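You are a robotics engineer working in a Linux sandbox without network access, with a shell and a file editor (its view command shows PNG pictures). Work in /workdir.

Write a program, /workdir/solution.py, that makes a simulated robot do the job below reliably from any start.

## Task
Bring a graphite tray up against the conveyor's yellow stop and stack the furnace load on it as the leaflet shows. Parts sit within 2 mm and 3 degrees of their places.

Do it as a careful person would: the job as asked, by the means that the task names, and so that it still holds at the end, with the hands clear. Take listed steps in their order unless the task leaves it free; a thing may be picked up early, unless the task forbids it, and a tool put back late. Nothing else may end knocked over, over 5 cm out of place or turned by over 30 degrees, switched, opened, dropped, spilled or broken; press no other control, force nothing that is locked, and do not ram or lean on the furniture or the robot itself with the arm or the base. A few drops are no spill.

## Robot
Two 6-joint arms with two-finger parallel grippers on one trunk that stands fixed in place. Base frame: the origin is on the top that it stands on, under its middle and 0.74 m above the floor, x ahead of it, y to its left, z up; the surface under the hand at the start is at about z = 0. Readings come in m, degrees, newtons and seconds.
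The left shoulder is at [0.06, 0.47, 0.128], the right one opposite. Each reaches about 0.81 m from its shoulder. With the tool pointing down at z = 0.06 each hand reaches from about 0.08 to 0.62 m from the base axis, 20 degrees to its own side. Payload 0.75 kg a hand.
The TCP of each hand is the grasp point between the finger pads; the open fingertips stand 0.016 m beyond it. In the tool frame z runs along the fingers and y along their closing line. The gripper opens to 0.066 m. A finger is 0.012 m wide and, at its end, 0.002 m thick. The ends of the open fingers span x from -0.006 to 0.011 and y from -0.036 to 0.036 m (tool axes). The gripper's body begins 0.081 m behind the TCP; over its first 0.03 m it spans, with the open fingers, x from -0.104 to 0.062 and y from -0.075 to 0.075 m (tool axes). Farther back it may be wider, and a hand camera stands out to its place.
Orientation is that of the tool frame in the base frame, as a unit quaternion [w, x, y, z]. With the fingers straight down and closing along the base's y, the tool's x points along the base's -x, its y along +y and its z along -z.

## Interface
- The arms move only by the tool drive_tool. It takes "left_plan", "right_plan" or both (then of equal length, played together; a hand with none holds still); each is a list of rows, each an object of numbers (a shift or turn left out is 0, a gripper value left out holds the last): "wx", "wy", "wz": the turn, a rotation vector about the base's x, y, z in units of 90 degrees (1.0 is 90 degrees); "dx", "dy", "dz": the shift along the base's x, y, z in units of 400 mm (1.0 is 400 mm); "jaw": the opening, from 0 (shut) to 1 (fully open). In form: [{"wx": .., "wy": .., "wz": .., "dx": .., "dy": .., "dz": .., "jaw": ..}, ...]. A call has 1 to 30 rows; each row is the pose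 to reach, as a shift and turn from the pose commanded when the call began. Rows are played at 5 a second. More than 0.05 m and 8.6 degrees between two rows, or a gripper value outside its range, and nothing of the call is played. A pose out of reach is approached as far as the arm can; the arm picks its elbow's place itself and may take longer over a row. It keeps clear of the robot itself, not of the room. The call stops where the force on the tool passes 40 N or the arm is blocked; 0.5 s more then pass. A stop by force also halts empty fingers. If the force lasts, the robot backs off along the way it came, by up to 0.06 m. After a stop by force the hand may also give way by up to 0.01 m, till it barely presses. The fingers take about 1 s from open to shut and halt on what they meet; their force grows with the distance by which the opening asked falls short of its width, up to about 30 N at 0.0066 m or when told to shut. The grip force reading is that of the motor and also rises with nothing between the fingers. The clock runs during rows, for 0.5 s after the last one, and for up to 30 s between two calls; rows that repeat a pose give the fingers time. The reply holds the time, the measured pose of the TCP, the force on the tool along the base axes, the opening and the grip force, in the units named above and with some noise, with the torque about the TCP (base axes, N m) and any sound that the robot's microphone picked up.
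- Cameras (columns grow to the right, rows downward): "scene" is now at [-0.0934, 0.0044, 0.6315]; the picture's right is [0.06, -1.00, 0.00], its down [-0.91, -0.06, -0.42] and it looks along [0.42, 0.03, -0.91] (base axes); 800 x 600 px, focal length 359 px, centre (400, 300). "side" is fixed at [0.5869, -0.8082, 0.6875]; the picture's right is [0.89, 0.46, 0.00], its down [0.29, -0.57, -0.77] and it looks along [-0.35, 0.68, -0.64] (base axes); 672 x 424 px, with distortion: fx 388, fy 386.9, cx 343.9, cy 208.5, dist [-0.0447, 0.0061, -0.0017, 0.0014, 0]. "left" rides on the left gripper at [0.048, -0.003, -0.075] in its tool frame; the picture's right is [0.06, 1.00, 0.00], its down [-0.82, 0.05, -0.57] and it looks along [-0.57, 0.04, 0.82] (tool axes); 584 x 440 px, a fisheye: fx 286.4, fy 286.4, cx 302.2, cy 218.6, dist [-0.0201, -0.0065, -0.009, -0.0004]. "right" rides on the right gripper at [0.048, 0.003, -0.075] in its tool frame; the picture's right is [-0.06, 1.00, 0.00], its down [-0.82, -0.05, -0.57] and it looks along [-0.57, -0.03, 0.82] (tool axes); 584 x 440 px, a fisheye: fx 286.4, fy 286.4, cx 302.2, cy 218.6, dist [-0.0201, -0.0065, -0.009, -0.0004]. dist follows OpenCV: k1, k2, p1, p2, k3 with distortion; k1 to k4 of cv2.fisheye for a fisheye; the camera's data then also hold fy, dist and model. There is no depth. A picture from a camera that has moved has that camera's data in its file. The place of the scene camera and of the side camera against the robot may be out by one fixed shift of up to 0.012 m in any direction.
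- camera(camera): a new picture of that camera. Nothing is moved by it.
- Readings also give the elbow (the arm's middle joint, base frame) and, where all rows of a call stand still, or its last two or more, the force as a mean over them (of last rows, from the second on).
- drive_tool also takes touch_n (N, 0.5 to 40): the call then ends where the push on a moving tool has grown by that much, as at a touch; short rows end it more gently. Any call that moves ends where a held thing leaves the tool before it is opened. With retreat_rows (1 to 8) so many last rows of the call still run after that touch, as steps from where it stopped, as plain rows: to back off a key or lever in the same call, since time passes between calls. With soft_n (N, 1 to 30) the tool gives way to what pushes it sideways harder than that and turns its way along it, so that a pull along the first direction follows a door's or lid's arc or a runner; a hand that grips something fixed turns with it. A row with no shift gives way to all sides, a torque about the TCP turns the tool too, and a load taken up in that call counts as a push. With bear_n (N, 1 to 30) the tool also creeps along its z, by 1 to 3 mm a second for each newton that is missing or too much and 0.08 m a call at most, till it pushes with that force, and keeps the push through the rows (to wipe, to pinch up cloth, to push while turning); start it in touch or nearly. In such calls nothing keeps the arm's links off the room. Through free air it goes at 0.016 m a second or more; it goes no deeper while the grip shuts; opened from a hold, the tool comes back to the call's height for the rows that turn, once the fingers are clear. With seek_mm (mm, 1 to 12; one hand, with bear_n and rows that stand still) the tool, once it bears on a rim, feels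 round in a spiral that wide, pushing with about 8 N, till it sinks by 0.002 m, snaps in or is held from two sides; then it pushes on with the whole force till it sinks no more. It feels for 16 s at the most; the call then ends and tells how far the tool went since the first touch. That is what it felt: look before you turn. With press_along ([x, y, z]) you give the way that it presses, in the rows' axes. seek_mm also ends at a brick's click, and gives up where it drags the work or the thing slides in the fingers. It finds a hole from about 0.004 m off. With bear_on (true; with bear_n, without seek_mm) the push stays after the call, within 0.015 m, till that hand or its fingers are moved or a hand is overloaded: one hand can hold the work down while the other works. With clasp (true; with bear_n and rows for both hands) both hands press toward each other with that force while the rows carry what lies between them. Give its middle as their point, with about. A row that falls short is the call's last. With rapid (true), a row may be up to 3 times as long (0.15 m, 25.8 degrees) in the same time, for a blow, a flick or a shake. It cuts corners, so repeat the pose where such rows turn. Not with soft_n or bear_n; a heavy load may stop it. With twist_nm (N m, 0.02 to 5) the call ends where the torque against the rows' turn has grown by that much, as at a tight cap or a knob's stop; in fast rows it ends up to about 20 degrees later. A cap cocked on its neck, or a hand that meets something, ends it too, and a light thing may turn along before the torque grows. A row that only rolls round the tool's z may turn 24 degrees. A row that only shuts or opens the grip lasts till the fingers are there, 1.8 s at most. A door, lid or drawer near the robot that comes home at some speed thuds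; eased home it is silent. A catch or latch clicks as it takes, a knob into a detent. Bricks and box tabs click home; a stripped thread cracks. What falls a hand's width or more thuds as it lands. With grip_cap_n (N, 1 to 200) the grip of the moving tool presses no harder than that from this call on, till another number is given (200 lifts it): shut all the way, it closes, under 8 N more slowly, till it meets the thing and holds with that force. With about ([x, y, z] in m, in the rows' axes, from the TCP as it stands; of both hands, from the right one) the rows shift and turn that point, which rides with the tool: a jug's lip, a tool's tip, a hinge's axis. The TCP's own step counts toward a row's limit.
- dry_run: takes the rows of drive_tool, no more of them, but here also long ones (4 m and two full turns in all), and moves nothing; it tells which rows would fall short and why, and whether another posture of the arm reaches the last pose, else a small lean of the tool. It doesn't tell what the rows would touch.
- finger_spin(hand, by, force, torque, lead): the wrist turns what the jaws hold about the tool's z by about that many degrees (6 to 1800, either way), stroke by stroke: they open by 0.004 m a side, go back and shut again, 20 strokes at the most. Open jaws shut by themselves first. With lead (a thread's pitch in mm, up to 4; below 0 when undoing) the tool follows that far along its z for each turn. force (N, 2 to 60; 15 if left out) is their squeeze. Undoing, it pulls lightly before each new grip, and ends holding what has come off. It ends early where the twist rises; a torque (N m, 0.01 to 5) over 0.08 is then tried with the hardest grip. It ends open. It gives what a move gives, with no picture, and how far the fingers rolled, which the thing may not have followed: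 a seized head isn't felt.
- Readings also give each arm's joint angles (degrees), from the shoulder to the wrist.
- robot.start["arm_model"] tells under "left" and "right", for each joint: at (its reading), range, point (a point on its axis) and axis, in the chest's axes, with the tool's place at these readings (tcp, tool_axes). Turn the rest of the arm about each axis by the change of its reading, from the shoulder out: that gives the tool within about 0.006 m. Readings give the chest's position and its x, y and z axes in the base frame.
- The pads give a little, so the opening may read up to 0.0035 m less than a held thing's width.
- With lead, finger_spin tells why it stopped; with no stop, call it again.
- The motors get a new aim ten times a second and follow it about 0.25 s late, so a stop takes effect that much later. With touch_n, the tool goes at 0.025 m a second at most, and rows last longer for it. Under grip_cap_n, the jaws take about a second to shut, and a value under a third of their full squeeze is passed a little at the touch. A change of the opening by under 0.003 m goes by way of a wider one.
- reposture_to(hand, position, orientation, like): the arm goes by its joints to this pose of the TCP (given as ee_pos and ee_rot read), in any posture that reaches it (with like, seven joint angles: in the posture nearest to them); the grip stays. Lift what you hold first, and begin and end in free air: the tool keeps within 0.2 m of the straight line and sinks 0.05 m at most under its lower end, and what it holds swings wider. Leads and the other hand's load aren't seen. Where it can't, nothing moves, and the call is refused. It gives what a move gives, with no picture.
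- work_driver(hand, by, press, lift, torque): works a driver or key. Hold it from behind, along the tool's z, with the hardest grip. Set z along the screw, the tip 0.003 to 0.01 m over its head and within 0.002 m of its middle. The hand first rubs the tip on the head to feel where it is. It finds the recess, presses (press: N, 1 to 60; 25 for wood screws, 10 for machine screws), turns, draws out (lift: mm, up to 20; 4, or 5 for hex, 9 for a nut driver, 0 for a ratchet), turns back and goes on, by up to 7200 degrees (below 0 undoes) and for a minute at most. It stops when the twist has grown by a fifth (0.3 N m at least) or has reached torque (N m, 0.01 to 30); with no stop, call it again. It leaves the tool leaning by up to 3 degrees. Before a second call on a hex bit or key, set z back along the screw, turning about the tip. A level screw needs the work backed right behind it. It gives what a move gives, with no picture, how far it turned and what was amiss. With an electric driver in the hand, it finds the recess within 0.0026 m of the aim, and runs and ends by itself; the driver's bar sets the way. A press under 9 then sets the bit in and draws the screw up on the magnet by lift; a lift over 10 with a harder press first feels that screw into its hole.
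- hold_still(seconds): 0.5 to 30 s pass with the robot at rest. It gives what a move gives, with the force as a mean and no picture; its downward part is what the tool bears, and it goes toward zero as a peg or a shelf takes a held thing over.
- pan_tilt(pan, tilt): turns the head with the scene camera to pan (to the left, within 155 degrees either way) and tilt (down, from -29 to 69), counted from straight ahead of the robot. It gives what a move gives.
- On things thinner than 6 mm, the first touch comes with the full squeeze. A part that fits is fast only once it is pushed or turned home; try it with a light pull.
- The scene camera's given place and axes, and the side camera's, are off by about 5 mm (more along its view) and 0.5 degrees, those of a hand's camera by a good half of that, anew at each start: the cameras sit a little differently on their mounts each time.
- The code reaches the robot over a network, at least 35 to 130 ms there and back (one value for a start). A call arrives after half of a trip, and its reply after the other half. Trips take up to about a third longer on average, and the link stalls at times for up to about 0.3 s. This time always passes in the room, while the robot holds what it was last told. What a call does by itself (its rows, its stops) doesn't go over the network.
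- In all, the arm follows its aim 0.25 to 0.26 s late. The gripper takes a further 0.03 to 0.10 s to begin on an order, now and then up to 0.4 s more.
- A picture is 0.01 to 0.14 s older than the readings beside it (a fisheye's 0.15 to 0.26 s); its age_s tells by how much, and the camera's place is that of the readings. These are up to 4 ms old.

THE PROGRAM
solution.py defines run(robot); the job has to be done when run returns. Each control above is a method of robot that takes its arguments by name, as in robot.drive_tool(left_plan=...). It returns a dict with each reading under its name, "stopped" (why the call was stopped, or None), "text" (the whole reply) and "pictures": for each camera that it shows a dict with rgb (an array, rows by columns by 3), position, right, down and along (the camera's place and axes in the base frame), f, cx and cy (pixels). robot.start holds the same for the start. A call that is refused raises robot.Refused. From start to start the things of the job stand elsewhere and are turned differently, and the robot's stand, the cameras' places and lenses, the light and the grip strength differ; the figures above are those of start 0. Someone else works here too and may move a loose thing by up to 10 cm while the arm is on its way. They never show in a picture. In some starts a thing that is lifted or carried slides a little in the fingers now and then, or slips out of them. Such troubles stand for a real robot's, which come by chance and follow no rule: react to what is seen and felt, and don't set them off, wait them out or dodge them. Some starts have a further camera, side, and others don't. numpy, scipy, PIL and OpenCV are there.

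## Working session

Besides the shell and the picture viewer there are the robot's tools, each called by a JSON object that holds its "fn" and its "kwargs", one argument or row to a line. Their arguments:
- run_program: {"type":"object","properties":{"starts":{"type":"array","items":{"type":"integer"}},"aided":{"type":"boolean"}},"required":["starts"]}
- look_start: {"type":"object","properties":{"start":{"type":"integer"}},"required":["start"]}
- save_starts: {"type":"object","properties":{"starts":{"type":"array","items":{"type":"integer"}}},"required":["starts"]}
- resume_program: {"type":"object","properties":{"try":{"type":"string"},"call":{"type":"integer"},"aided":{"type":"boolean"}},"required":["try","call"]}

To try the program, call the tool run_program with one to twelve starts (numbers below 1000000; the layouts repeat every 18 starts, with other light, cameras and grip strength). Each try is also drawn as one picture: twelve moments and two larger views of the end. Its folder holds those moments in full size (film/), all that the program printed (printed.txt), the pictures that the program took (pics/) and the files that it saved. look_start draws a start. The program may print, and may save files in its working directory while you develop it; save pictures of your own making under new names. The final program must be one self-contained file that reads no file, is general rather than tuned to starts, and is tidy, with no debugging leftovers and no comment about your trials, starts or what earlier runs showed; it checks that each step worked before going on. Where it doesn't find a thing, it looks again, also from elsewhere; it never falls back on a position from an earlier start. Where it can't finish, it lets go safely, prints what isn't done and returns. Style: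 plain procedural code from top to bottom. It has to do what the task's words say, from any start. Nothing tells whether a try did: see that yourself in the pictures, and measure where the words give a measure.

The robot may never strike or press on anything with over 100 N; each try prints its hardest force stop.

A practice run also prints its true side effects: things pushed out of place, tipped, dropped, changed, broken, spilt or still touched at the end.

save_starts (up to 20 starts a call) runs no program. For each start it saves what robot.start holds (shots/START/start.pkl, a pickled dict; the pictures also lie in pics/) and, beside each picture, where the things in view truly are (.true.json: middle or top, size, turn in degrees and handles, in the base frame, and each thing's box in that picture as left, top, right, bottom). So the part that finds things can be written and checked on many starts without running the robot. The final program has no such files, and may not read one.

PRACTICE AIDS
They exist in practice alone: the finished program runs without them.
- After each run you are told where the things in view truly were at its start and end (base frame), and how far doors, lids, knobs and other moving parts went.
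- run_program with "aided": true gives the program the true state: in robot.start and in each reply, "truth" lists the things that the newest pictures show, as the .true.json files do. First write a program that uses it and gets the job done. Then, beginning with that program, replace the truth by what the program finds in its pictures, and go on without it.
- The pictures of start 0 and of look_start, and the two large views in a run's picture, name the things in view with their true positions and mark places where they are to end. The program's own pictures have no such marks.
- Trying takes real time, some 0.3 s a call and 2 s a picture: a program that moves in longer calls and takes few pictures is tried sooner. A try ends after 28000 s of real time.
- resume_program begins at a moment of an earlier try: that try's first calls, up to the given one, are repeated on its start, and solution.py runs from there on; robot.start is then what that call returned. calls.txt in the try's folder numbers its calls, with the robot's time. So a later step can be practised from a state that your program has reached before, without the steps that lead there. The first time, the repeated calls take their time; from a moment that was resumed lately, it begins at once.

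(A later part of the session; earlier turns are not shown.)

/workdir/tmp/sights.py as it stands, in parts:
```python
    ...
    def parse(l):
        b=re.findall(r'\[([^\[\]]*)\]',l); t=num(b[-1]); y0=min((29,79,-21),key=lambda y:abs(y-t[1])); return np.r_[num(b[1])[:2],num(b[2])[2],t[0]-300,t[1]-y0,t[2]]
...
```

{"fn": "run_program", "kwargs": {
  "starts": [106,117,119,114,125,126,127,128,129,130,131,132],
  "aided": true
}}

```text
start 106: the program ran to its end; ended at 910 s after 498 calls; force stops 0; side effects: none; picture: runs/036_start106/film.png
truly, at the start (base frame, m): pocketed graphite tray middle [0.3, 0.065, 0.06], turned -89.0 degrees; pocketed graphite tray middle [0.3, 0.348, 0.06], turned -91.0 degrees; thick iron ring middle [0.257, -0.312, 0.007], turned 30.0 degrees; flanged iron bush middle [0.109, -0.122, 0.011], turned -87.0 degrees; thick iron ring middle [0.13, -0.3, 0.007], turned -17.0 degrees; flanged iron bush middle [0.421, -0.401, 0.011], turned -13.0 degrees; thick iron ring middle [0.208, -0.405, 0.007], turned -103.0 degrees; flanged iron bush middle [0.287, -0.454, 0.011], turned 63.0 degrees; thick iron ring middle [0.161, -0.202, 0.007], turned -84.0 degrees; flanged iron bush middle [0.226, -0.25, 0.011], turned 9.0 degrees; thick iron ring middle [0.359, -0.315, 0.007], turned -13.0 degrees; flanged iron bush middle [0.329, -0.234, 0.011], turned -156.0 degrees; thick iron ring middle [0.291, -0.394, 0.007], turned -162.0 degrees; flanged iron bush middle [0.436, -0.077, 0.011], turned 167.0 degrees; ceramic post middle [0.47, -0.182, 0.02], turned 72.0 degrees; ceramic post middle [0.405, -0.252, 0.02], turned -176.0 degrees
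truly, at the end (base frame, m): pocketed graphite tray middle [0.3, -0.021, 0.06], turned -90.0 degrees; pocketed graphite tray middle [0.3, -0.021, 0.098], turned -90.0 degrees; thick iron ring middle [0.348, -0.022, 0.057], turned 45.0 degrees; flanged iron bush middle [0.347, 0.038, 0.099], turned -59.0 degrees; thick iron ring middle [0.348, -0.08, 0.057], turned -32.0 degrees; flanged iron bush middle [0.347, -0.022, 0.099], turned 31.0 degrees; thick iron ring middle [0.252, -0.078, 0.057], turned -66.0 degrees; flanged iron bush middle [0.347, -0.078, 0.099], turned 115.0 degrees; thick iron ring middle [0.252, 0.038, 0.057], turned -91.0 degrees; flanged iron bush middle [0.251, -0.021, 0.099], turned 16.0 degrees; thick iron ring middle [0.348, 0.037, 0.057], turned 15.0 degrees; flanged iron bush middle [0.252, 0.038, 0.099], turned -134.0 degrees; thick iron ring middle [0.252, -0.022, 0.057], turned -110.0 degrees; flanged iron bush middle [0.251, -0.078, 0.099], turned -170.0 degrees; ceramic post middle [0.366, 0.083, 0.07], turned -146.0 degrees; ceramic post middle [0.234, 0.083, 0.07], turned 31.0 degrees
[498 910s] travel right [ 340.  -469.9  220. ] q [ -1. -94.  96.   1.  89.   1.] miss [ 0.11 -0.35 -0.12  0.08  0.33  0.12]
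The load is stacked against the stop.

start 117: the program ran to its end; ended at 1068 s after 551 calls; force stops 0; side effects: none; picture: runs/036_start117/film.png
truly, at the start (base frame, m): pocketed graphite tray middle [0.3, 0.115, 0.06], turned -89.0 degrees; pocketed graphite tray middle [0.3, 0.398, 0.06], turned -91.0 degrees; thick iron ring middle [0.183, -0.169, 0.007], turned -61.0 degrees; flanged iron bush middle [0.482, -0.263, 0.011], turned 53.0 degrees; thick iron ring middle [0.218, -0.26, 0.007], turned -54.0 degrees; flanged iron bush middle [0.172, 0.052, 0.011], turned 2.0 degrees; thick iron ring middle [0.128, -0.274, 0.007], turned -75.0 degrees; flanged iron bush middle [0.125, -0.089, 0.011], turned 154.0 degrees; thick iron ring middle [0.326, -0.164, 0.007], turned -3.0 degrees; flanged iron bush middle [0.507, -0.119, 0.011], turned -123.0 degrees; thick iron ring middle [0.326, -0.226, 0.007], turned -143.0 degrees; flanged iron bush middle [0.302, -0.435, 0.011], turned 177.0 degrees; thick iron ring middle [0.412, -0.292, 0.007], turned -156.0 degrees; flanged iron bush middle [0.022, -0.329, 0.011], turned -140.0 degrees; ceramic post middle [0.172, -0.371, 0.02], turned 124.0 degrees; ceramic post middle [0.451, -0.431, 0.02], turned 116.0 degrees
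truly, at the end (base frame, m): pocketed graphite tray middle [0.3, 0.029, 0.06], turned -90.0 degrees; pocketed graphite tray middle [0.3, 0.028, 0.098], turned -90.0 degrees; thick iron ring middle [0.348, 0.03, 0.057], turned -56.0 degrees; flanged iron bush middle [0.348, 0.028, 0.099], turned 84.0 degrees; thick iron ring middle [0.253, 0.03, 0.057], turned -32.0 degrees; flanged iron bush middle [0.253, 0.087, 0.099], turned -66.0 degrees; thick iron ring middle [0.348, -0.03, 0.057], turned -97.0 degrees; flanged iron bush middle [0.347, 0.088, 0.099], turned -166.0 degrees; thick iron ring middle [0.349, 0.088, 0.057], turned 14.0 degrees; flanged iron bush middle [0.252, 0.029, 0.099], turned -79.0 degrees; thick iron ring middle [0.253, 0.087, 0.057], turned -119.0 degrees; flanged iron bush middle [0.348, -0.031, 0.099], turned -129.0 degrees; thick iron ring middle [0.252, -0.03, 0.057], turned -121.0 degrees; flanged iron bush middle [0.251, -0.029, 0.099], turned 130.0 degrees; ceramic post middle [0.234, -0.075, 0.07], turned 178.0 degrees; ceramic post middle [0.366, -0.075, 0.07], turned -162.0 degrees
[551 1068s] travel right [ 340.  -470.1  220. ] q [ -0. -93.  96.  -1.  89.  -2.] miss [-0.28 -0.4  -0.07  0.25  0.39 -0.01]
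The load is stacked against the stop.

start 119: the program ran to its end; ended at 1045 s after 542 calls; force stops 0; side effects: none; picture: runs/036_start119/film.png
truly, at the start (base frame, m): pocketed graphite tray middle [0.3, 0.115, 0.06], turned -89.0 degrees; pocketed graphite tray middle [0.3, 0.398, 0.06], turned -91.0 degrees; thick iron ring middle [0.064, -0.066, 0.007], turned -73.0 degrees; flanged iron bush middle [0.116, 0.093, 0.011], turned -33.0 degrees; thick iron ring middle [0.177, -0.242, 0.007], turned 112.0 degrees; flanged iron bush middle [0.441, -0.377, 0.011], turned 94.0 degrees; thick iron ring middle [0.068, -0.329, 0.007], turned -116.0 degrees; flanged iron bush middle [0.249, -0.316, 0.011], turned -99.0 degrees; thick iron ring middle [0.139, -0.067, 0.007], turned 33.0 degrees; flanged iron bush middle [0.426, -0.037, 0.011], turned 111.0 degrees; thick iron ring middle [0.396, -0.26, 0.007], turned -155.0 degrees; flanged iron bush middle [0.322, -0.324, 0.011], turned -79.0 degrees; thick iron ring middle [0.187, -0.379, 0.007], turned -2.0 degrees; flanged iron bush middle [0.6, -0.331, 0.011], turned -100.0 degrees; ceramic post middle [0.303, -0.479, 0.02], turned -36.0 degrees; ceramic post middle [0.39, -0.381, 0.02], turned -16.0 degrees
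truly, at the end (base frame, m): pocketed graphite tray middle [0.299, 0.029, 0.06], turned -90.0 degrees; pocketed graphite tray middle [0.298, 0.029, 0.098], turned -90.0 degrees; thick iron ring middle [0.347, -0.029, 0.057], turned -113.0 degrees; flanged iron bush middle [0.345, 0.088, 0.099], turned -14.0 degrees; thick iron ring middle [0.346, 0.028, 0.057], turned 112.0 degrees; flanged iron bush middle [0.25, 0.028, 0.099], turned 144.0 degrees; thick iron ring middle [0.252, -0.03, 0.057], turned 154.0 degrees; flanged iron bush middle [0.25, -0.029, 0.099], turned -77.0 degrees; thick iron ring middle [0.346, 0.088, 0.057], turned 55.0 degrees; flanged iron bush middle [0.346, -0.029, 0.099], turned 175.0 degrees; thick iron ring middle [0.251, 0.087, 0.057], turned -128.0 degrees; flanged iron bush middle [0.347, 0.029, 0.099], turned -48.0 degrees; thick iron ring middle [0.251, 0.028, 0.057], turned -62.0 degrees; flanged iron bush middle [0.25, 0.087, 0.099], turned -45.0 degrees; ceramic post middle [0.364, -0.075, 0.07], turned 33.0 degrees; ceramic post middle [0.233, 0.134, 0.07], turned 46.0 degrees
[542 1045s] travel right [ 340. -470.  220.] q [ -2. -94.  97.   3.  89.  -1.] miss [ 0.13 -0.32  0.01  0.09  0.09  0.3 ]
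The load is stacked against the stop.

start 114: the program ran to its end; ended at 1117 s after 583 calls; force stops 0; side effects: none; picture: runs/036_start114/film.png
truly, at the start (base frame, m): pocketed graphite tray middle [0.3, 0.165, 0.06], turned -89.0 degrees; pocketed graphite tray middle [0.3, 0.448, 0.06], turned -91.0 degrees; thick iron ring middle [0.164, -0.14, 0.007], turned 0.0 degrees; flanged iron bush middle [0.113, -0.024, 0.011], turned -4.0 degrees; thick iron ring middle [0.257, -0.268, 0.007], turned 164.0 degrees; flanged iron bush middle [0.361, -0.222, 0.011], turned 177.0 degrees; thick iron ring middle [0.115, -0.191, 0.007], turned -107.0 degrees; flanged iron bush middle [0.33, -0.275, 0.011], turned 175.0 degrees; thick iron ring middle [0.161, -0.063, 0.007], turned 177.0 degrees; flanged iron bush middle [0.045, -0.112, 0.011], turned -19.0 degrees; thick iron ring middle [0.329, -0.087, 0.007], turned -149.0 degrees; flanged iron bush middle [0.388, -0.128, 0.011], turned 84.0 degrees; thick iron ring middle [0.359, -0.398, 0.007], turned 113.0 degrees; flanged iron bush middle [0.495, -0.123, 0.011], turned 45.0 degrees; ceramic post middle [0.069, -0.204, 0.02], turned 75.0 degrees; ceramic post middle [0.046, -0.298, 0.02], turned -39.0 degrees
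truly, at the end (base frame, m): pocketed graphite tray middle [0.299, 0.08, 0.06], turned -90.0 degrees; pocketed graphite tray middle [0.299, 0.078, 0.098], turned -90.0 degrees; thick iron ring middle [0.252, 0.138, 0.057], turned 31.0 degrees; flanged iron bush middle [0.347, 0.137, 0.099], turned -25.0 degrees; thick iron ring middle [0.253, 0.08, 0.057], turned -173.0 degrees; flanged iron bush middle [0.347, 0.021, 0.099], turned -157.0 degrees; thick iron ring middle [0.251, 0.021, 0.057], turned -111.0 degrees; flanged iron bush middle [0.251, 0.078, 0.099], turned -148.0 degrees; thick iron ring middle [0.347, 0.137, 0.057], turned -100.0 degrees; flanged iron bush middle [0.252, 0.138, 0.099], turned -20.0 degrees; thick iron ring middle [0.347, 0.021, 0.057], turned -175.0 degrees; flanged iron bush middle [0.348, 0.079, 0.099], turned 94.0 degrees; thick iron ring middle [0.348, 0.079, 0.057], turned 166.0 degrees; flanged iron bush middle [0.252, 0.021, 0.099], turned 53.0 degrees; ceramic post middle [0.365, 0.183, 0.07], turned 120.0 degrees; ceramic post middle [0.234, -0.025, 0.07], turned -61.0 degrees
[583 1117s] travel right [ 339.9 -470.   220. ] q [ -0. -94.  96.  -1.  89.  -5.] miss [ 0.02 -0.55 -0.21  0.06  0.09  0.21]
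The load is stacked against the stop.

start 125: the program ran to its end; ended at 1063 s after 550 calls; force stops 0; side effects: none; picture: runs/036_start125/film.png
truly, at the start (base frame, m): pocketed graphite tray middle [0.3, 0.115, 0.06], turned -89.0 degrees; pocketed graphite tray middle [0.3, 0.398, 0.06], turned -91.0 degrees; thick iron ring middle [0.061, -0.089, 0.007], turned -127.0 degrees; flanged iron bush middle [0.559, -0.122, 0.011], turned -44.0 degrees; thick iron ring middle [0.048, -0.193, 0.007], turned 4.0 degrees; flanged iron bush middle [0.56, -0.339, 0.011], turned -133.0 degrees; thick iron ring middle [0.201, -0.354, 0.007], turned 93.0 degrees; flanged iron bush middle [0.252, -0.297, 0.011], turned -17.0 degrees; thick iron ring middle [0.347, -0.189, 0.007], turned 148.0 degrees; flanged iron bush middle [0.355, -0.388, 0.011], turned 3.0 degrees; thick iron ring middle [0.23, -0.16, 0.007], turned -178.0 degrees; flanged iron bush middle [0.472, -0.4, 0.011], turned -93.0 degrees; thick iron ring middle [0.313, -0.293, 0.007], turned -14.0 degrees; flanged iron bush middle [0.089, -0.347, 0.011], turned 107.0 degrees; ceramic post middle [0.449, -0.28, 0.02], turned 122.0 degrees; ceramic post middle [0.309, -0.47, 0.02], turned -114.0 degrees
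truly, at the end (base frame, m): pocketed graphite tray middle [0.299, 0.029, 0.06], turned -90.0 degrees; pocketed graphite tray middle [0.298, 0.03, 0.098], turned -90.0 degrees; thick iron ring middle [0.251, -0.028, 0.057], turned -38.0 degrees; flanged iron bush middle [0.347, -0.028, 0.099], turned -21.0 degrees; thick iron ring middle [0.251, 0.03, 0.057], turned -18.0 degrees; flanged iron bush middle [0.348, 0.088, 0.099], turned -85.0 degrees; thick iron ring middle [0.347, -0.029, 0.057], turned 26.0 degrees; flanged iron bush middle [0.25, 0.03, 0.099], turned -3.0 degrees; thick iron ring middle [0.347, 0.088, 0.057], turned 164.0 degrees; flanged iron bush middle [0.251, 0.088, 0.099], turned 57.0 degrees; thick iron ring middle [0.251, 0.088, 0.057], turned -171.0 degrees; flanged iron bush middle [0.348, 0.029, 0.099], turned -48.0 degrees; thick iron ring middle [0.348, 0.031, 0.057], turned 15.0 degrees; flanged iron bush middle [0.251, -0.029, 0.099], turned 29.0 degrees; ceramic post middle [0.232, 0.133, 0.07], turned 160.0 degrees; ceramic post middle [0.365, 0.134, 0.07], turned -9.0 degrees
[550 1063s] travel right [ 340.2 -470.   220. ] q [  1. -94.  96.  -2.  88.  -3.] miss [-0.06 -0.3  -0.21  0.17  0.16  0.16]
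The load is stacked against the stop.

start 126: the program ran to its end; ended at 1005 s after 519 calls; force stops 0; side effects: none; picture: runs/036_start126/film.png
truly, at the start (base frame, m): pocketed graphite tray middle [0.3, 0.115, 0.06], turned -89.0 degrees; pocketed graphite tray middle [0.3, 0.398, 0.06], turned -91.0 degrees; thick iron ring middle [0.259, -0.205, 0.007], turned -65.0 degrees; flanged iron bush middle [0.482, -0.214, 0.011], turned -36.0 degrees; thick iron ring middle [0.132, -0.152, 0.007], turned 174.0 degrees; flanged iron bush middle [0.134, -0.36, 0.011], turned 28.0 degrees; thick iron ring middle [0.241, -0.386, 0.007], turned -3.0 degrees; flanged iron bush middle [0.524, -0.361, 0.011], turned 65.0 degrees; thick iron ring middle [0.382, -0.226, 0.007], turned 37.0 degrees; flanged iron bush middle [0.475, -0.48, 0.011], turned -104.0 degrees; thick iron ring middle [0.411, -0.164, 0.007], turned 154.0 degrees; flanged iron bush middle [0.156, -0.229, 0.011], turned -54.0 degrees; thick iron ring middle [0.374, -0.313, 0.007], turned 77.0 degrees; flanged iron bush middle [0.434, -0.37, 0.011], turned -7.0 degrees; ceramic post middle [0.318, -0.312, 0.02], turned -16.0 degrees; ceramic post middle [0.318, -0.37, 0.02], turned -54.0 degrees
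truly, at the end (base frame, m): pocketed graphite tray middle [0.3, 0.03, 0.06], turned -90.0 degrees; pocketed graphite tray middle [0.301, 0.029, 0.098], turned -90.0 degrees; thick iron ring middle [0.348, 0.03, 0.057], turned -66.0 degrees; flanged iron bush middle [0.252, 0.03, 0.099], turned -1.0 degrees; thick iron ring middle [0.347, 0.089, 0.057], turned -157.0 degrees; flanged iron bush middle [0.252, -0.03, 0.099], turned 109.0 degrees; thick iron ring middle [0.252, -0.029, 0.057], turned 33.0 degrees; flanged iron bush middle [0.252, 0.086, 0.099], turned 124.0 degrees; thick iron ring middle [0.252, 0.029, 0.057], turned 66.0 degrees; flanged iron bush middle [0.348, 0.028, 0.099], turned -45.0 degrees; thick iron ring middle [0.348, -0.028, 0.057], turned 138.0 degrees; flanged iron bush middle [0.348, -0.028, 0.099], turned -69.0 degrees; thick iron ring middle [0.252, 0.088, 0.057], turned 120.0 degrees; flanged iron bush middle [0.349, 0.088, 0.099], turned 38.0 degrees; ceramic post middle [0.366, 0.134, 0.07], turned 66.0 degrees; ceramic post middle [0.366, -0.075, 0.07], turned -1.0 degrees
[519 1005s] travel right [ 339.9 -470.1  220. ] q [ -4. -94.  96.   8.  89.   1.] miss [-0.19 -0.26 -0.25 -0.06  0.54 -0.36]
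The load is stacked against the stop.

start 127: the program ran to its end; ended at 1253 s after 606 calls; force stops 0; side effects: none; picture: runs/036_start127/film.png
truly, at the start (base frame, m): pocketed graphite tray middle [0.301, 0.131, 0.06], turned -90.0 degrees; pocketed graphite tray middle [0.3, 0.398, 0.06], turned -91.0 degrees; thick iron ring middle [0.112, -0.181, 0.007], turned -156.0 degrees; flanged iron bush middle [0.407, -0.139, 0.011], turned -103.0 degrees; thick iron ring middle [0.227, -0.298, 0.007], turned 14.0 degrees; flanged iron bush middle [0.553, -0.199, 0.011], turned -36.0 degrees; thick iron ring middle [0.165, -0.34, 0.007], turned 158.0 degrees; flanged iron bush middle [0.141, -0.079, 0.011], turned 14.0 degrees; thick iron ring middle [0.339, -0.176, 0.007], turned -91.0 degrees; flanged iron bush middle [0.43, -0.28, 0.011], turned 25.0 degrees; thick iron ring middle [0.251, -0.241, 0.007], turned -174.0 degrees; flanged iron bush middle [0.42, -0.014, 0.011], turned -117.0 degrees; thick iron ring middle [0.322, -0.251, 0.007], turned -130.0 degrees; flanged iron bush middle [0.174, -0.401, 0.011], turned -168.0 degrees; ceramic post middle [0.378, -0.302, 0.02], turned 89.0 degrees; ceramic post middle [0.323, -0.436, 0.02], turned 31.0 degrees
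truly, at the end (base frame, m): pocketed graphite tray middle [0.3, 0.03, 0.06], turned -90.0 degrees; pocketed graphite tray middle [0.3, 0.029, 0.098], turned -90.0 degrees; flanged iron bush middle [0.252, 0.029, 0.099], turned -148.0 degrees; thick iron ring middle [0.348, -0.029, 0.057], turned 22.0 degrees; flanged iron bush middle [0.251, 0.087, 0.099], turned 0.0 degrees; thick iron ring middle [0.252, -0.029, 0.057], turned 173.0 degrees; flanged iron bush middle [0.348, 0.087, 0.099], turned 49.0 degrees; thick iron ring middle [0.348, 0.087, 0.057], turned -75.0 degrees; flanged iron bush middle [0.348, 0.03, 0.099], turned 53.0 degrees; thick iron ring middle [0.251, 0.087, 0.057], turned -151.0 degrees; flanged iron bush middle [0.252, -0.029, 0.099], turned -50.0 degrees; thick iron ring middle [0.252, 0.029, 0.057], turned -100.0 degrees; flanged iron bush middle [0.348, -0.028, 0.099], turned 110.0 degrees; ceramic post middle [0.235, -0.074, 0.07], turned 143.0 degrees; ceramic post middle [0.366, -0.075, 0.07], turned 92.0 degrees; ceramic post middle [0.366, 0.134, 0.07], turned 19.0 degrees
[606 1253s] travel right [ 340.1 -470.1  220. ] q [ -3. -94.  96.   4.  89.  -7.] miss [-0.32 -0.6  -0.24  0.52  0.56 -0.03]
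The load is stacked against the stop.

start 128: the program ran to its end; ended at 986 s after 515 calls; force stops 0; side effects: none; picture: runs/036_start128/film.png
truly, at the start (base frame, m): pocketed graphite tray middle [0.3, 0.115, 0.06], turned -89.0 degrees; pocketed graphite tray middle [0.3, 0.398, 0.06], turned -91.0 degrees; thick iron ring middle [0.164, -0.165, 0.007], turned -174.0 degrees; flanged iron bush middle [0.571, -0.225, 0.011], turned -143.0 degrees; thick iron ring middle [0.127, -0.242, 0.007], turned -179.0 degrees; flanged iron bush middle [0.292, -0.408, 0.011], turned 163.0 degrees; thick iron ring middle [0.26, -0.287, 0.007], turned -168.0 degrees; flanged iron bush middle [0.521, -0.304, 0.011], turned 30.0 degrees; thick iron ring middle [0.387, -0.189, 0.007], turned -68.0 degrees; flanged iron bush middle [0.349, -0.49, 0.011], turned -112.0 degrees; thick iron ring middle [0.295, -0.159, 0.007], turned -37.0 degrees; flanged iron bush middle [0.548, -0.125, 0.011], turned -28.0 degrees; thick iron ring middle [0.466, -0.341, 0.007], turned 75.0 degrees; flanged iron bush middle [0.094, -0.145, 0.011], turned 109.0 degrees; ceramic post middle [0.245, -0.129, 0.02], turned -69.0 degrees; ceramic post middle [0.392, -0.138, 0.02], turned 55.0 degrees
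truly, at the end (base frame, m): pocketed graphite tray middle [0.3, 0.029, 0.06], turned -90.0 degrees; pocketed graphite tray middle [0.3, 0.03, 0.098], turned -90.0 degrees; thick iron ring middle [0.349, 0.029, 0.057], turned 171.0 degrees; flanged iron bush middle [0.349, 0.029, 0.099], turned -97.0 degrees; thick iron ring middle [0.349, -0.029, 0.057], turned 157.0 degrees; flanged iron bush middle [0.348, -0.029, 0.099], turned -161.0 degrees; thick iron ring middle [0.252, 0.029, 0.057], turned -145.0 degrees; flanged iron bush middle [0.254, 0.088, 0.099], turned 78.0 degrees; thick iron ring middle [0.349, 0.088, 0.057], turned -45.0 degrees; flanged iron bush middle [0.252, 0.029, 0.099], turned -41.0 degrees; thick iron ring middle [0.253, -0.029, 0.057], turned -72.0 degrees; flanged iron bush middle [0.252, -0.029, 0.099], turned 68.0 degrees; thick iron ring middle [0.253, 0.087, 0.057], turned 129.0 degrees; flanged iron bush middle [0.35, 0.086, 0.099], turned 131.0 degrees; ceramic post middle [0.234, -0.075, 0.07], turned -90.0 degrees; ceramic post middle [0.235, 0.133, 0.07], turned 47.0 degrees
[515 986s] travel right [ 340. -470.  220.] q [ -1. -94.  96.   1.  90.  -4.] miss [-0.2  -0.79  0.29  0.22 -0.13 -0.01]
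The load is stacked against the stop.

start 129: the program ran to its end; ended at 1075 s after 561 calls; force stops 0; side effects: none; picture: runs/036_start129/film.png
truly, at the start (base frame, m): pocketed graphite tray middle [0.3, 0.115, 0.06], turned -89.0 degrees; pocketed graphite tray middle [0.3, 0.398, 0.06], turned -91.0 degrees; thick iron ring middle [0.048, -0.081, 0.007], turned -106.0 degrees; flanged iron bush middle [0.169, 0.15, 0.011], turned 71.0 degrees; thick iron ring middle [0.177, -0.225, 0.007], turned -144.0 degrees; flanged iron bush middle [0.353, -0.226, 0.011], turned 31.0 degrees; thick iron ring middle [0.191, -0.392, 0.007], turned -3.0 degrees; flanged iron bush middle [0.61, -0.364, 0.011], turned -179.0 degrees; thick iron ring middle [0.241, -0.219, 0.007], turned -96.0 degrees; flanged iron bush middle [0.612, -0.293, 0.011], turned -81.0 degrees; thick iron ring middle [0.22, -0.157, 0.007], turned -163.0 degrees; flanged iron bush middle [0.55, -0.208, 0.011], turned -109.0 degrees; thick iron ring middle [0.265, -0.355, 0.007], turned -149.0 degrees; flanged iron bush middle [0.566, -0.153, 0.011], turned -66.0 degrees; ceramic post middle [0.373, -0.316, 0.02], turned -64.0 degrees; ceramic post middle [0.31, -0.147, 0.02], turned -92.0 degrees
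truly, at the end (base frame, m): pocketed graphite tray middle [0.3, 0.03, 0.06], turned -90.0 degrees; pocketed graphite tray middle [0.3, 0.03, 0.098], turned -90.0 degrees; thick iron ring middle [0.253, -0.028, 0.057], turned -154.0 degrees; flanged iron bush middle [0.347, 0.087, 0.099], turned 18.0 degrees; thick iron ring middle [0.348, 0.028, 0.057], turned -134.0 degrees; flanged iron bush middle [0.252, 0.031, 0.099], turned 54.0 degrees; thick iron ring middle [0.347, -0.03, 0.057], turned -72.0 degrees; flanged iron bush middle [0.349, 0.029, 0.099], turned -134.0 degrees; thick iron ring middle [0.252, 0.087, 0.057], turned -90.0 degrees; flanged iron bush middle [0.348, -0.03, 0.099], turned -20.0 degrees; thick iron ring middle [0.348, 0.087, 0.057], turned -159.0 degrees; flanged iron bush middle [0.253, 0.089, 0.099], turned -70.0 degrees; thick iron ring middle [0.253, 0.029, 0.057], turned -104.0 degrees; flanged iron bush middle [0.252, -0.029, 0.099], turned -59.0 degrees; ceramic post middle [0.366, 0.134, 0.07], turned 18.0 degrees; ceramic post middle [0.366, -0.075, 0.07], turned -122.0 degrees
[561 1074s] travel right [ 340.  -469.8  220. ] q [ -2. -93.  96.   2.  88.   1.] miss [ 0.1  -0.93  0.68  0.01 -0.45  0.24]
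The load is stacked against the stop.

start 130: the program ran to its end; ended at 1073 s after 557 calls; force stops 0; side effects: none; picture: runs/036_start130/film.png
truly, at the start (base frame, m): pocketed graphite tray middle [0.3, 0.165, 0.06], turned -89.0 degrees; pocketed graphite tray middle [0.3, 0.448, 0.06], turned -91.0 degrees; thick iron ring middle [0.226, -0.187, 0.007], turned 127.0 degrees; flanged iron bush middle [0.408, -0.176, 0.011], turned -10.0 degrees; thick iron ring middle [0.106, -0.076, 0.007], turned -85.0 degrees; flanged iron bush middle [0.429, -0.242, 0.011], turned 94.0 degrees; thick iron ring middle [0.109, -0.269, 0.007], turned 20.0 degrees; flanged iron bush middle [0.322, -0.391, 0.011], turned 65.0 degrees; thick iron ring middle [0.327, -0.088, 0.007], turned 112.0 degrees; flanged iron bush middle [0.484, -0.035, 0.011], turned 13.0 degrees; thick iron ring middle [0.347, -0.21, 0.007], turned -175.0 degrees; flanged iron bush middle [0.324, -0.445, 0.011], turned -178.0 degrees; thick iron ring middle [0.283, -0.158, 0.007], turned 35.0 degrees; flanged iron bush middle [0.479, -0.098, 0.011], turned -55.0 degrees; ceramic post middle [0.478, -0.409, 0.02], turned 112.0 degrees; ceramic post middle [0.164, 0.018, 0.02], turned -38.0 degrees
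truly, at the end (base frame, m): pocketed graphite tray middle [0.3, 0.079, 0.06], turned -90.0 degrees; pocketed graphite tray middle [0.3, 0.08, 0.098], turned -90.0 degrees; thick iron ring middle [0.253, 0.138, 0.057], turned 149.0 degrees; flanged iron bush middle [0.348, 0.138, 0.099], turned 63.0 degrees; thick iron ring middle [0.348, 0.138, 0.057], turned -29.0 degrees; flanged iron bush middle [0.347, 0.078, 0.099], turned 132.0 degrees; thick iron ring middle [0.252, 0.022, 0.057], turned 20.0 degrees; flanged iron bush middle [0.348, 0.021, 0.099], turned 109.0 degrees; thick iron ring middle [0.348, 0.022, 0.057], turned 85.0 degrees; flanged iron bush middle [0.251, 0.079, 0.099], turned 28.0 degrees; thick iron ring middle [0.349, 0.08, 0.057], turned -158.0 degrees; flanged iron bush middle [0.253, 0.021, 0.099], turned -118.0 degrees; thick iron ring middle [0.252, 0.079, 0.057], turned 50.0 degrees; flanged iron bush middle [0.251, 0.138, 0.099], turned -29.0 degrees; ceramic post middle [0.234, 0.184, 0.07], turned -147.0 degrees; ceramic post middle [0.367, 0.183, 0.07], turned -83.0 degrees
[557 1073s] travel right [ 340. -470.  220.] q [  1. -94.  97.  -2.  89.   7.] miss [ 0.04 -0.35 -0.21 -0.15  0.25  0.4 ]
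The load is stacked against the stop.

start 131: the program ran to its end; ended at 1279 s after 681 calls; force stops 0; side effects: none; picture: runs/036_start131/film.png
truly, at the start (base frame, m): pocketed graphite tray middle [0.3, 0.065, 0.06], turned -89.0 degrees; pocketed graphite tray middle [0.3, 0.348, 0.06], turned -91.0 degrees; thick iron ring middle [0.135, -0.171, 0.007], turned -69.0 degrees; flanged iron bush middle [0.414, -0.27, 0.011], turned 44.0 degrees; thick iron ring middle [0.168, -0.284, 0.007], turned -144.0 degrees; flanged iron bush middle [0.551, -0.517, 0.011], turned 25.0 degrees; thick iron ring middle [0.133, -0.347, 0.007], turned -61.0 degrees; flanged iron bush middle [0.438, -0.382, 0.011], turned 80.0 degrees; thick iron ring middle [0.259, -0.202, 0.007], turned -161.0 degrees; flanged iron bush middle [0.433, 0.05, 0.011], turned 90.0 degrees; thick iron ring middle [0.302, -0.267, 0.007], turned 154.0 degrees; flanged iron bush middle [0.1, -0.049, 0.011], turned 160.0 degrees; thick iron ring middle [0.298, -0.388, 0.007], turned 29.0 degrees; flanged iron bush middle [0.202, -0.355, 0.011], turned 108.0 degrees; ceramic post middle [0.233, -0.536, 0.02], turned -36.0 degrees; ceramic post middle [0.308, -0.471, 0.02], turned -60.0 degrees
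truly, at the end (base frame, m): pocketed graphite tray middle [0.3, -0.021, 0.06], turned -90.0 degrees; pocketed graphite tray middle [0.299, -0.02, 0.098], turned -90.0 degrees; thick iron ring middle [0.349, 0.037, 0.057], turned -75.0 degrees; flanged iron bush middle [0.347, -0.022, 0.099], turned 50.0 degrees; thick iron ring middle [0.252, -0.021, 0.057], turned -136.0 degrees; flanged iron bush middle [0.348, -0.079, 0.099], turned 89.0 degrees; thick iron ring middle [0.251, -0.079, 0.057], turned -60.0 degrees; flanged iron bush middle [0.252, -0.021, 0.099], turned 136.0 degrees; thick iron ring middle [0.347, -0.08, 0.057], turned 161.0 degrees; flanged iron bush middle [0.347, 0.037, 0.099], turned 27.0 degrees; thick iron ring middle [0.348, -0.02, 0.057], turned 160.0 degrees; flanged iron bush middle [0.252, 0.038, 0.099], turned 114.0 degrees; thick iron ring middle [0.251, 0.036, 0.057], turned 82.0 degrees; flanged iron bush middle [0.25, -0.08, 0.099], turned 135.0 degrees; ceramic post middle [0.234, -0.124, 0.07], turned 66.0 degrees; ceramic post middle [0.365, -0.125, 0.07], turned 1.0 degrees
[681 1279s] travel right [ 340.1 -470.   220. ] q [ -2. -93.  96.   4.  88.  -3.] miss [-0.16 -0.79  0.52  0.09 -0.17 -0.06]
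The load is stacked against the stop.

start 132: the program ran to its end; ended at 1273 s after 649 calls; force stops 0; side effects: none; picture: runs/036_start132/film.png
truly, at the start (base frame, m): pocketed graphite tray middle [0.3, 0.165, 0.06], turned -89.0 degrees; pocketed graphite tray middle [0.3, 0.448, 0.06], turned -91.0 degrees; thick iron ring middle [0.164, -0.14, 0.007], turned 0.0 degrees; flanged iron bush middle [0.113, -0.024, 0.011], turned -4.0 degrees; thick iron ring middle [0.257, -0.268, 0.007], turned 164.0 degrees; flanged iron bush middle [0.361, -0.222, 0.011], turned 177.0 degrees; thick iron ring middle [0.115, -0.191, 0.007], turned -107.0 degrees; flanged iron bush middle [0.33, -0.275, 0.011], turned 175.0 degrees; thick iron ring middle [0.161, -0.063, 0.007], turned 177.0 degrees; flanged iron bush middle [0.045, -0.112, 0.011], turned -19.0 degrees; thick iron ring middle [0.329, -0.087, 0.007], turned -149.0 degrees; flanged iron bush middle [0.388, -0.128, 0.011], turned 84.0 degrees; thick iron ring middle [0.359, -0.398, 0.007], turned 113.0 degrees; flanged iron bush middle [0.495, -0.123, 0.011], turned 45.0 degrees; ceramic post middle [0.069, -0.204, 0.02], turned 75.0 degrees; ceramic post middle [0.046, -0.298, 0.02], turned -39.0 degrees
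truly, at the end (base frame, m): pocketed graphite tray middle [0.3, 0.079, 0.06], turned -90.0 degrees; pocketed graphite tray middle [0.301, 0.08, 0.098], turned -90.0 degrees; thick iron ring middle [0.252, 0.138, 0.057], turned 31.0 degrees; flanged iron bush middle [0.349, 0.139, 0.099], turned -25.0 degrees; thick iron ring middle [0.253, 0.079, 0.057], turned -173.0 degrees; flanged iron bush middle [0.349, 0.022, 0.099], turned -161.0 degrees; thick iron ring middle [0.347, 0.02, 0.057], turned -114.0 degrees; flanged iron bush middle [0.253, 0.08, 0.099], turned -149.0 degrees; flanged iron bush middle [0.348, 0.08, 0.099], turned -49.0 degrees; thick iron ring middle [0.253, 0.021, 0.057], turned -171.0 degrees; flanged iron bush middle [0.254, 0.139, 0.099], turned 105.0 degrees; thick iron ring middle [0.349, 0.08, 0.057], turned 166.0 degrees; flanged iron bush middle [0.252, 0.022, 0.099], turned 53.0 degrees; ceramic post middle [0.367, 0.183, 0.07], turned 120.0 degrees; ceramic post middle [0.235, -0.025, 0.07], turned -61.0 degrees; ceramic post middle [0.234, 0.183, 0.07], turned -131.0 degrees
[649 1273s] travel right [ 340.1 -470.   220. ] q [ -0. -94.  96.  -1.  89.  -4.] miss [-0.28 -0.22 -0.5   0.28  0.16  0.13]
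The load is stacked against the stop.
```

```bash
cd /workdir; sh build.sh; wc -l main.py; awk 'length>128' main.py | head; python tmp/unused.py 2>&1 | tail -5; ls runs | tail -15; grep -c Setback runs/036_*/log.txt
```

```text
2146 main.py
unused def run
attrs never read {None}
035_start121
035_start122
035_start124
036_start106
036_start114
036_start117
036_start119
036_start125
036_start126
036_start127
036_start128
036_start129
036_start130
036_start131
036_start132
runs/036_start106/log.txt:1
runs/036_start114/log.txt:2
runs/036_start117/log.txt:4
runs/036_start119/log.txt:0
runs/036_start125/log.txt:1
runs/036_start126/log.txt:0
runs/036_start127/log.txt:0
runs/036_start128/log.txt:1
runs/036_start129/log.txt:0
runs/036_start130/log.txt:0
runs/036_start131/log.txt:0
runs/036_start132/log.txt:1
```

```bash
cd /workdir; cat build.sh; cat mk.sh; cat tmp/t033.py; grep -n "print(\|open(\|truth\|imwrite\|pickle\|TODO\|debug" main.py
```

```text
cd /workdir; cat src/a_base.py src/b_arm.py src/c_see.py src/d_job.py > main.py
# usage: mk.sh experiment.py  -> solution.py that runs a frozen copy of main.py with logging
cd /workdir; sh build.sh; n=$(date +%H%M%S); mkdir -p frozen/$n; cp main.py hooks.py dbg.py frozen/$n/; cp $1 frozen/$n/exp.py
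cat > solution.py <<EOT
import os; os.environ['OMP_NUM_THREADS']='1'; os.environ['OPENBLAS_NUM_THREADS']='1'
import sys, traceback; sys.path.insert(0,'/workdir/frozen/$n')
import main, hooks, dbg, exp, cv2
cv2.setNumThreads(1)
def run(robot):
    r=dbg.Tap(robot); out=sys.stdout; sys.stdout=open('log.txt','w'); hooks.install(main,r)
    try: exp.job(main,r)
    except Exception: traceback.print_exc(file=sys.stdout)
    sys.stdout.close(); sys.stdout=out
    print(''.join(l[:150] for l in open('log.txt').readlines()[-2:]))
EOT
import numpy as np
np.set_printoptions(suppress=True,precision=1,linewidth=200)
# lower, upper, rings, bushes, posts (mm), from the reply of run 033
D={
2000:((299,29),(299,29),[(347,30),(347,-29),(251,30),(252,88),(252,-28)],[(347,29),(250,29),(251,87),(346,-29),(250,-29),(347,88)],[(232,-75),(234,134),(365,133)]),
2001:((300,30),(300,28),[(252,-29),(348,31),(349,-30),(252,88),(349,88),(252,29)],[(349,86),(251,28),(348,28),(348,-31),(253,86),(253,-30)],[(366,133),(366,-75)]),
2002:((300,80),(300,80),[(348,79),(348,138),(251,21),(349,21),(252,139),(252,79)],[(347,139),(251,80),(252,22),(349,22),(251,139),(348,81)],[(366,185),(365,-25)]),
2003:((300,-21),(299,-20),[(346,37),(252,-20),(347,-80),(348,-20),(251,37)],[(347,-19),(346,-77),(251,-19),(346,40),(250,39),(251,-78)],[(233,-124),(365,-124),(365,84)]),
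2004:((300,80),(300,79),[(253,137),(252,80),(348,22),(348,138),(349,79)],[(348,138),(252,22),(348,21),(252,138),(348,80),(251,78)],[(366,184),(234,-25),(235,184)]),
2005:((300,30),(299,29),[(251,89),(251,30),(347,-29),(348,30),(347,88),(252,-29)],[(251,88),(347,88),(251,31),(252,-30),(348,-29),(347,29)],[(233,134),(234,-75)]),
2006:((301,29),(300,29),[(349,87),(349,-30),(252,-29),(253,29),(253,86),(348,28)],[(252,86),(347,-31),(348,29),(350,87),(251,28),(252,-29)],[(368,133),(234,-74)]),
2007:((300,29),(300,29),[(252,29),(348,-29),(251,-30),(348,87),(253,86)],[(348,29),(253,87),(348,87),(252,28),(349,-29),(252,-30)],[(233,-75),(365,-75),(365,133)]),
2008:((299,80),(299,80),[(348,137),(252,139),(347,21),(252,79),(348,80),(252,22)],[(346,79),(251,79),(347,139),(347,22),(252,24),(250,140)],[(364,-25),(366,184)]),
2009:((300,29),(299,29),[(348,-28),(348,28),(251,-30),(348,88),(253,87),(251,28)],[(346,88),(348,-29),(252,-28),(250,88),(251,30),(347,28)],[(366,-74),(234,133)]),
2010:((299,29),(300,29),[(348,29),(347,-30),(348,89),(252,-30),(253,88)],[(348,87),(252,29),(252,87),(250,-30),(348,28),(348,-29)],[(366,133),(365,-75),(233,-75)]),
2011:((300,29),(299,29),[(346,-30),(252,88),(348,29),(251,29),(348,89)],[(252,88),(251,29),(346,87),(251,-29),(347,27),(347,-31)],[(365,133),(234,133),(233,-75)]),
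}
P=np.array([(x,y) for y in (58,0,-58) for x in (48,-48)]); S=np.array([(x,y) for y in (104,-104) for x in (66,-66)])
def off(pts,base,nom):
    r=np.array(pts)-base; i=np.linalg.norm(r[:,None]-nom,axis=2).argmin(1); assert len(set(i))==len(i); return r-nom[i],nom[i]
A=[]
for s,(lo,up,R,B,Q) in D.items():
    o=[off(R,lo,P),off(Q,lo,S),off(B,up,P),off(B,lo,P)]
    print(s,'upper',np.subtract(up,lo),*[f'{n} {np.linalg.norm(x[0],axis=1).max():.1f}' for n,x in zip(('ring','post','bush','bush/lower'),o)])
    A+=[np.c_[o[0][0],o[0][1]],np.c_[o[2][0],o[2][1]]]
A=np.vstack(A)
for p in P:
    m=(A[:,2:]==p).all(1); print(p,A[m,:2].mean(0).round(2).tolist(),A[m,:2].std(0).round(2).tolist())
2100:            print(f"Setback: {setback}.")
2120:                print(f"Setback: {setback}.")
2144:        print(f"Giving up: {setback}.")
2146:    print("Not done: " + "; ".join(to_do) + "." if to_do else "The load is stacked against the stop.")
```

```bash
cd /workdir; grep -h Setback runs/036_*/log.txt | cut -c1-160; cp main.py solution.py; cp main.py tmp/solution_037.py; python -c "import ast;ast.parse(open('solution.py').read())"; sed -n 1,60p solution.py
```

```text
Setback: the bush is no longer where it was.
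Setback: the ring has been moved.
Setback: the ring is no longer where it was.
Setback: the left arm was stopped (stopped in row 13 (left hand): the held thing left the tool; the commanded pose is now the measured one).
Setback: the right hand missed the ring.
Setback: the right arm was stopped (stopped in row 12 (right hand): the held thing left the tool; the commanded pose is now the measured one).
Setback: the ring is no longer where it was.
Setback: the right arm was stopped (stopped in row 12 (right hand): the held thing left the tool; the commanded pose is now the measured one).
Setback: the bush is no longer where it was.
Setback: the post does not go into its place.
"""Brings a graphite tray up against the conveyor's stop and stacks the furnace load on it.

The load, as the leaflet shows it: six rings in the tray's pockets, four posts in its corner
seats, the second tray on the posts, and six bushes in that tray's pockets.

Both arms are calibrated against the conveyor from their own pictures. Things are located by
fitting models of their edges to those pictures, and every grip and path is checked against a
model of the room. Lengths are in metres and angles in radians; a pose is a 4 x 4 matrix.
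"""
from itertools import product
from types import SimpleNamespace as Record

import cv2
import numpy as np
from numpy.linalg import inv, norm
from scipy.spatial import ConvexHull
from scipy.spatial.transform import Rotation

MM = 0.001
DEG = np.pi / 180

# The conveyor. Origin: on the table under the middle of the stop's inner face; y along the belt.
BELT_TOP, BELT_END = 46 * MM, 637 * MM
RAIL_IN, RAIL_OUT, RAIL_TOP, RAIL_START = 88.7 * MM, 105.8 * MM, 55.3 * MM, -29.4 * MM
STOP_HALF, STOP_BACK, STOP_TOP = 88.1 * MM, -23.7 * MM, 67.4 * MM

# A tray. Origin: the middle of its top face; y along its length.
TRAY_X, TRAY_Y, TRAY_THICK = 85 * MM, 122.5 * MM, 7 * MM
HANDLE_X, HANDLE_Y, HANDLE_TOP = 6.6 * MM, 34.5 * MM, 19.2 * MM
POCKETS = [(x * MM, y * MM) for y in (58, 0, -58) for x in (48, -48)]
SEATS = [(x * MM, y * MM) for y in (104, -104) for x in (66, -66)]
POCKET_RADIUS, SEAT_RADIUS, HOLE_RADIUS, RECESS = 15.75 * MM, 10.6 * MM, 5.7 * MM, 3 * MM

# The parts. Origin: the middle of the bottom face. `steps` are (radius, bottom, top); `rims` and
# `bore` are the (radius, height) at which the rounded edges show; `tips` is the height of the
# fingertips in a grip, and `width` the size that they grip. Between the fingers, blur makes a part
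# look nearer by `looms`. It rights itself from a lean of `rights`; a fallen one rests at one of
# the leans `falls` and is gripped at the height `waist`.
SHAPES = {
    "ring": Record(count=6, steps=MM * np.array([(15, 0, 14)]), tips=6.7 * MM, width=30 * MM,
                   looms=1.4 * MM, rights=41 * DEG, falls=[90 * DEG], waist=7 * MM,
                   rims=MM * np.array([(14.83, 1.2), (14.75, 12.85)]),
                   bore=MM * np.array([(9.1, 0.5), (9, 13.5)])),
    "post": Record(count=4, steps=MM * np.array([(10, 0, 33), (5, 33, 40)]), tips=19 * MM, width=20 * MM,
                   looms=0.5 * MM, rights=21 * DEG, falls=[90 * DEG], waist=20 * MM,
                   rims=MM * np.array([(9.9, 0.3), (9.96, 32.7), (4.9, 33.2), (4.85, 37.7), (2.3, 39.8)]),
                   bore=[]),
    "bush": Record(count=6, steps=MM * np.array([(15, 0, 5), (10, 5, 22)]), tips=10.5 * MM, width=20 * MM,
                   looms=0.9 * MM, rights=41 * DEG, falls=[106 * DEG, 180 * DEG], waist=15 * MM,
                   rims=MM * np.array([(14.85, 1.2), (14.8, 4.2), (10.1, 5.3), (9.63, 21)]),
                   bore=MM * np.array([(6, 0.5), (6, 21.5)])),
}
TALLEST_PART, STOREY, STACK_TOP = 41 * MM, 37 * MM, 115 * MM

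# The height of a post's pin, and the least by which a tray that is caught on one stays too high.
PIN, ON_A_PIN = 7 * MM, 4.5 * MM

# The leaflet, a card that leans back. Origin: the middle of its bottom edge; y along that edge.
CARD_HALF, CARD_TOP, CARD_LEAN = 210 * MM, 262 * MM, 0.55
```

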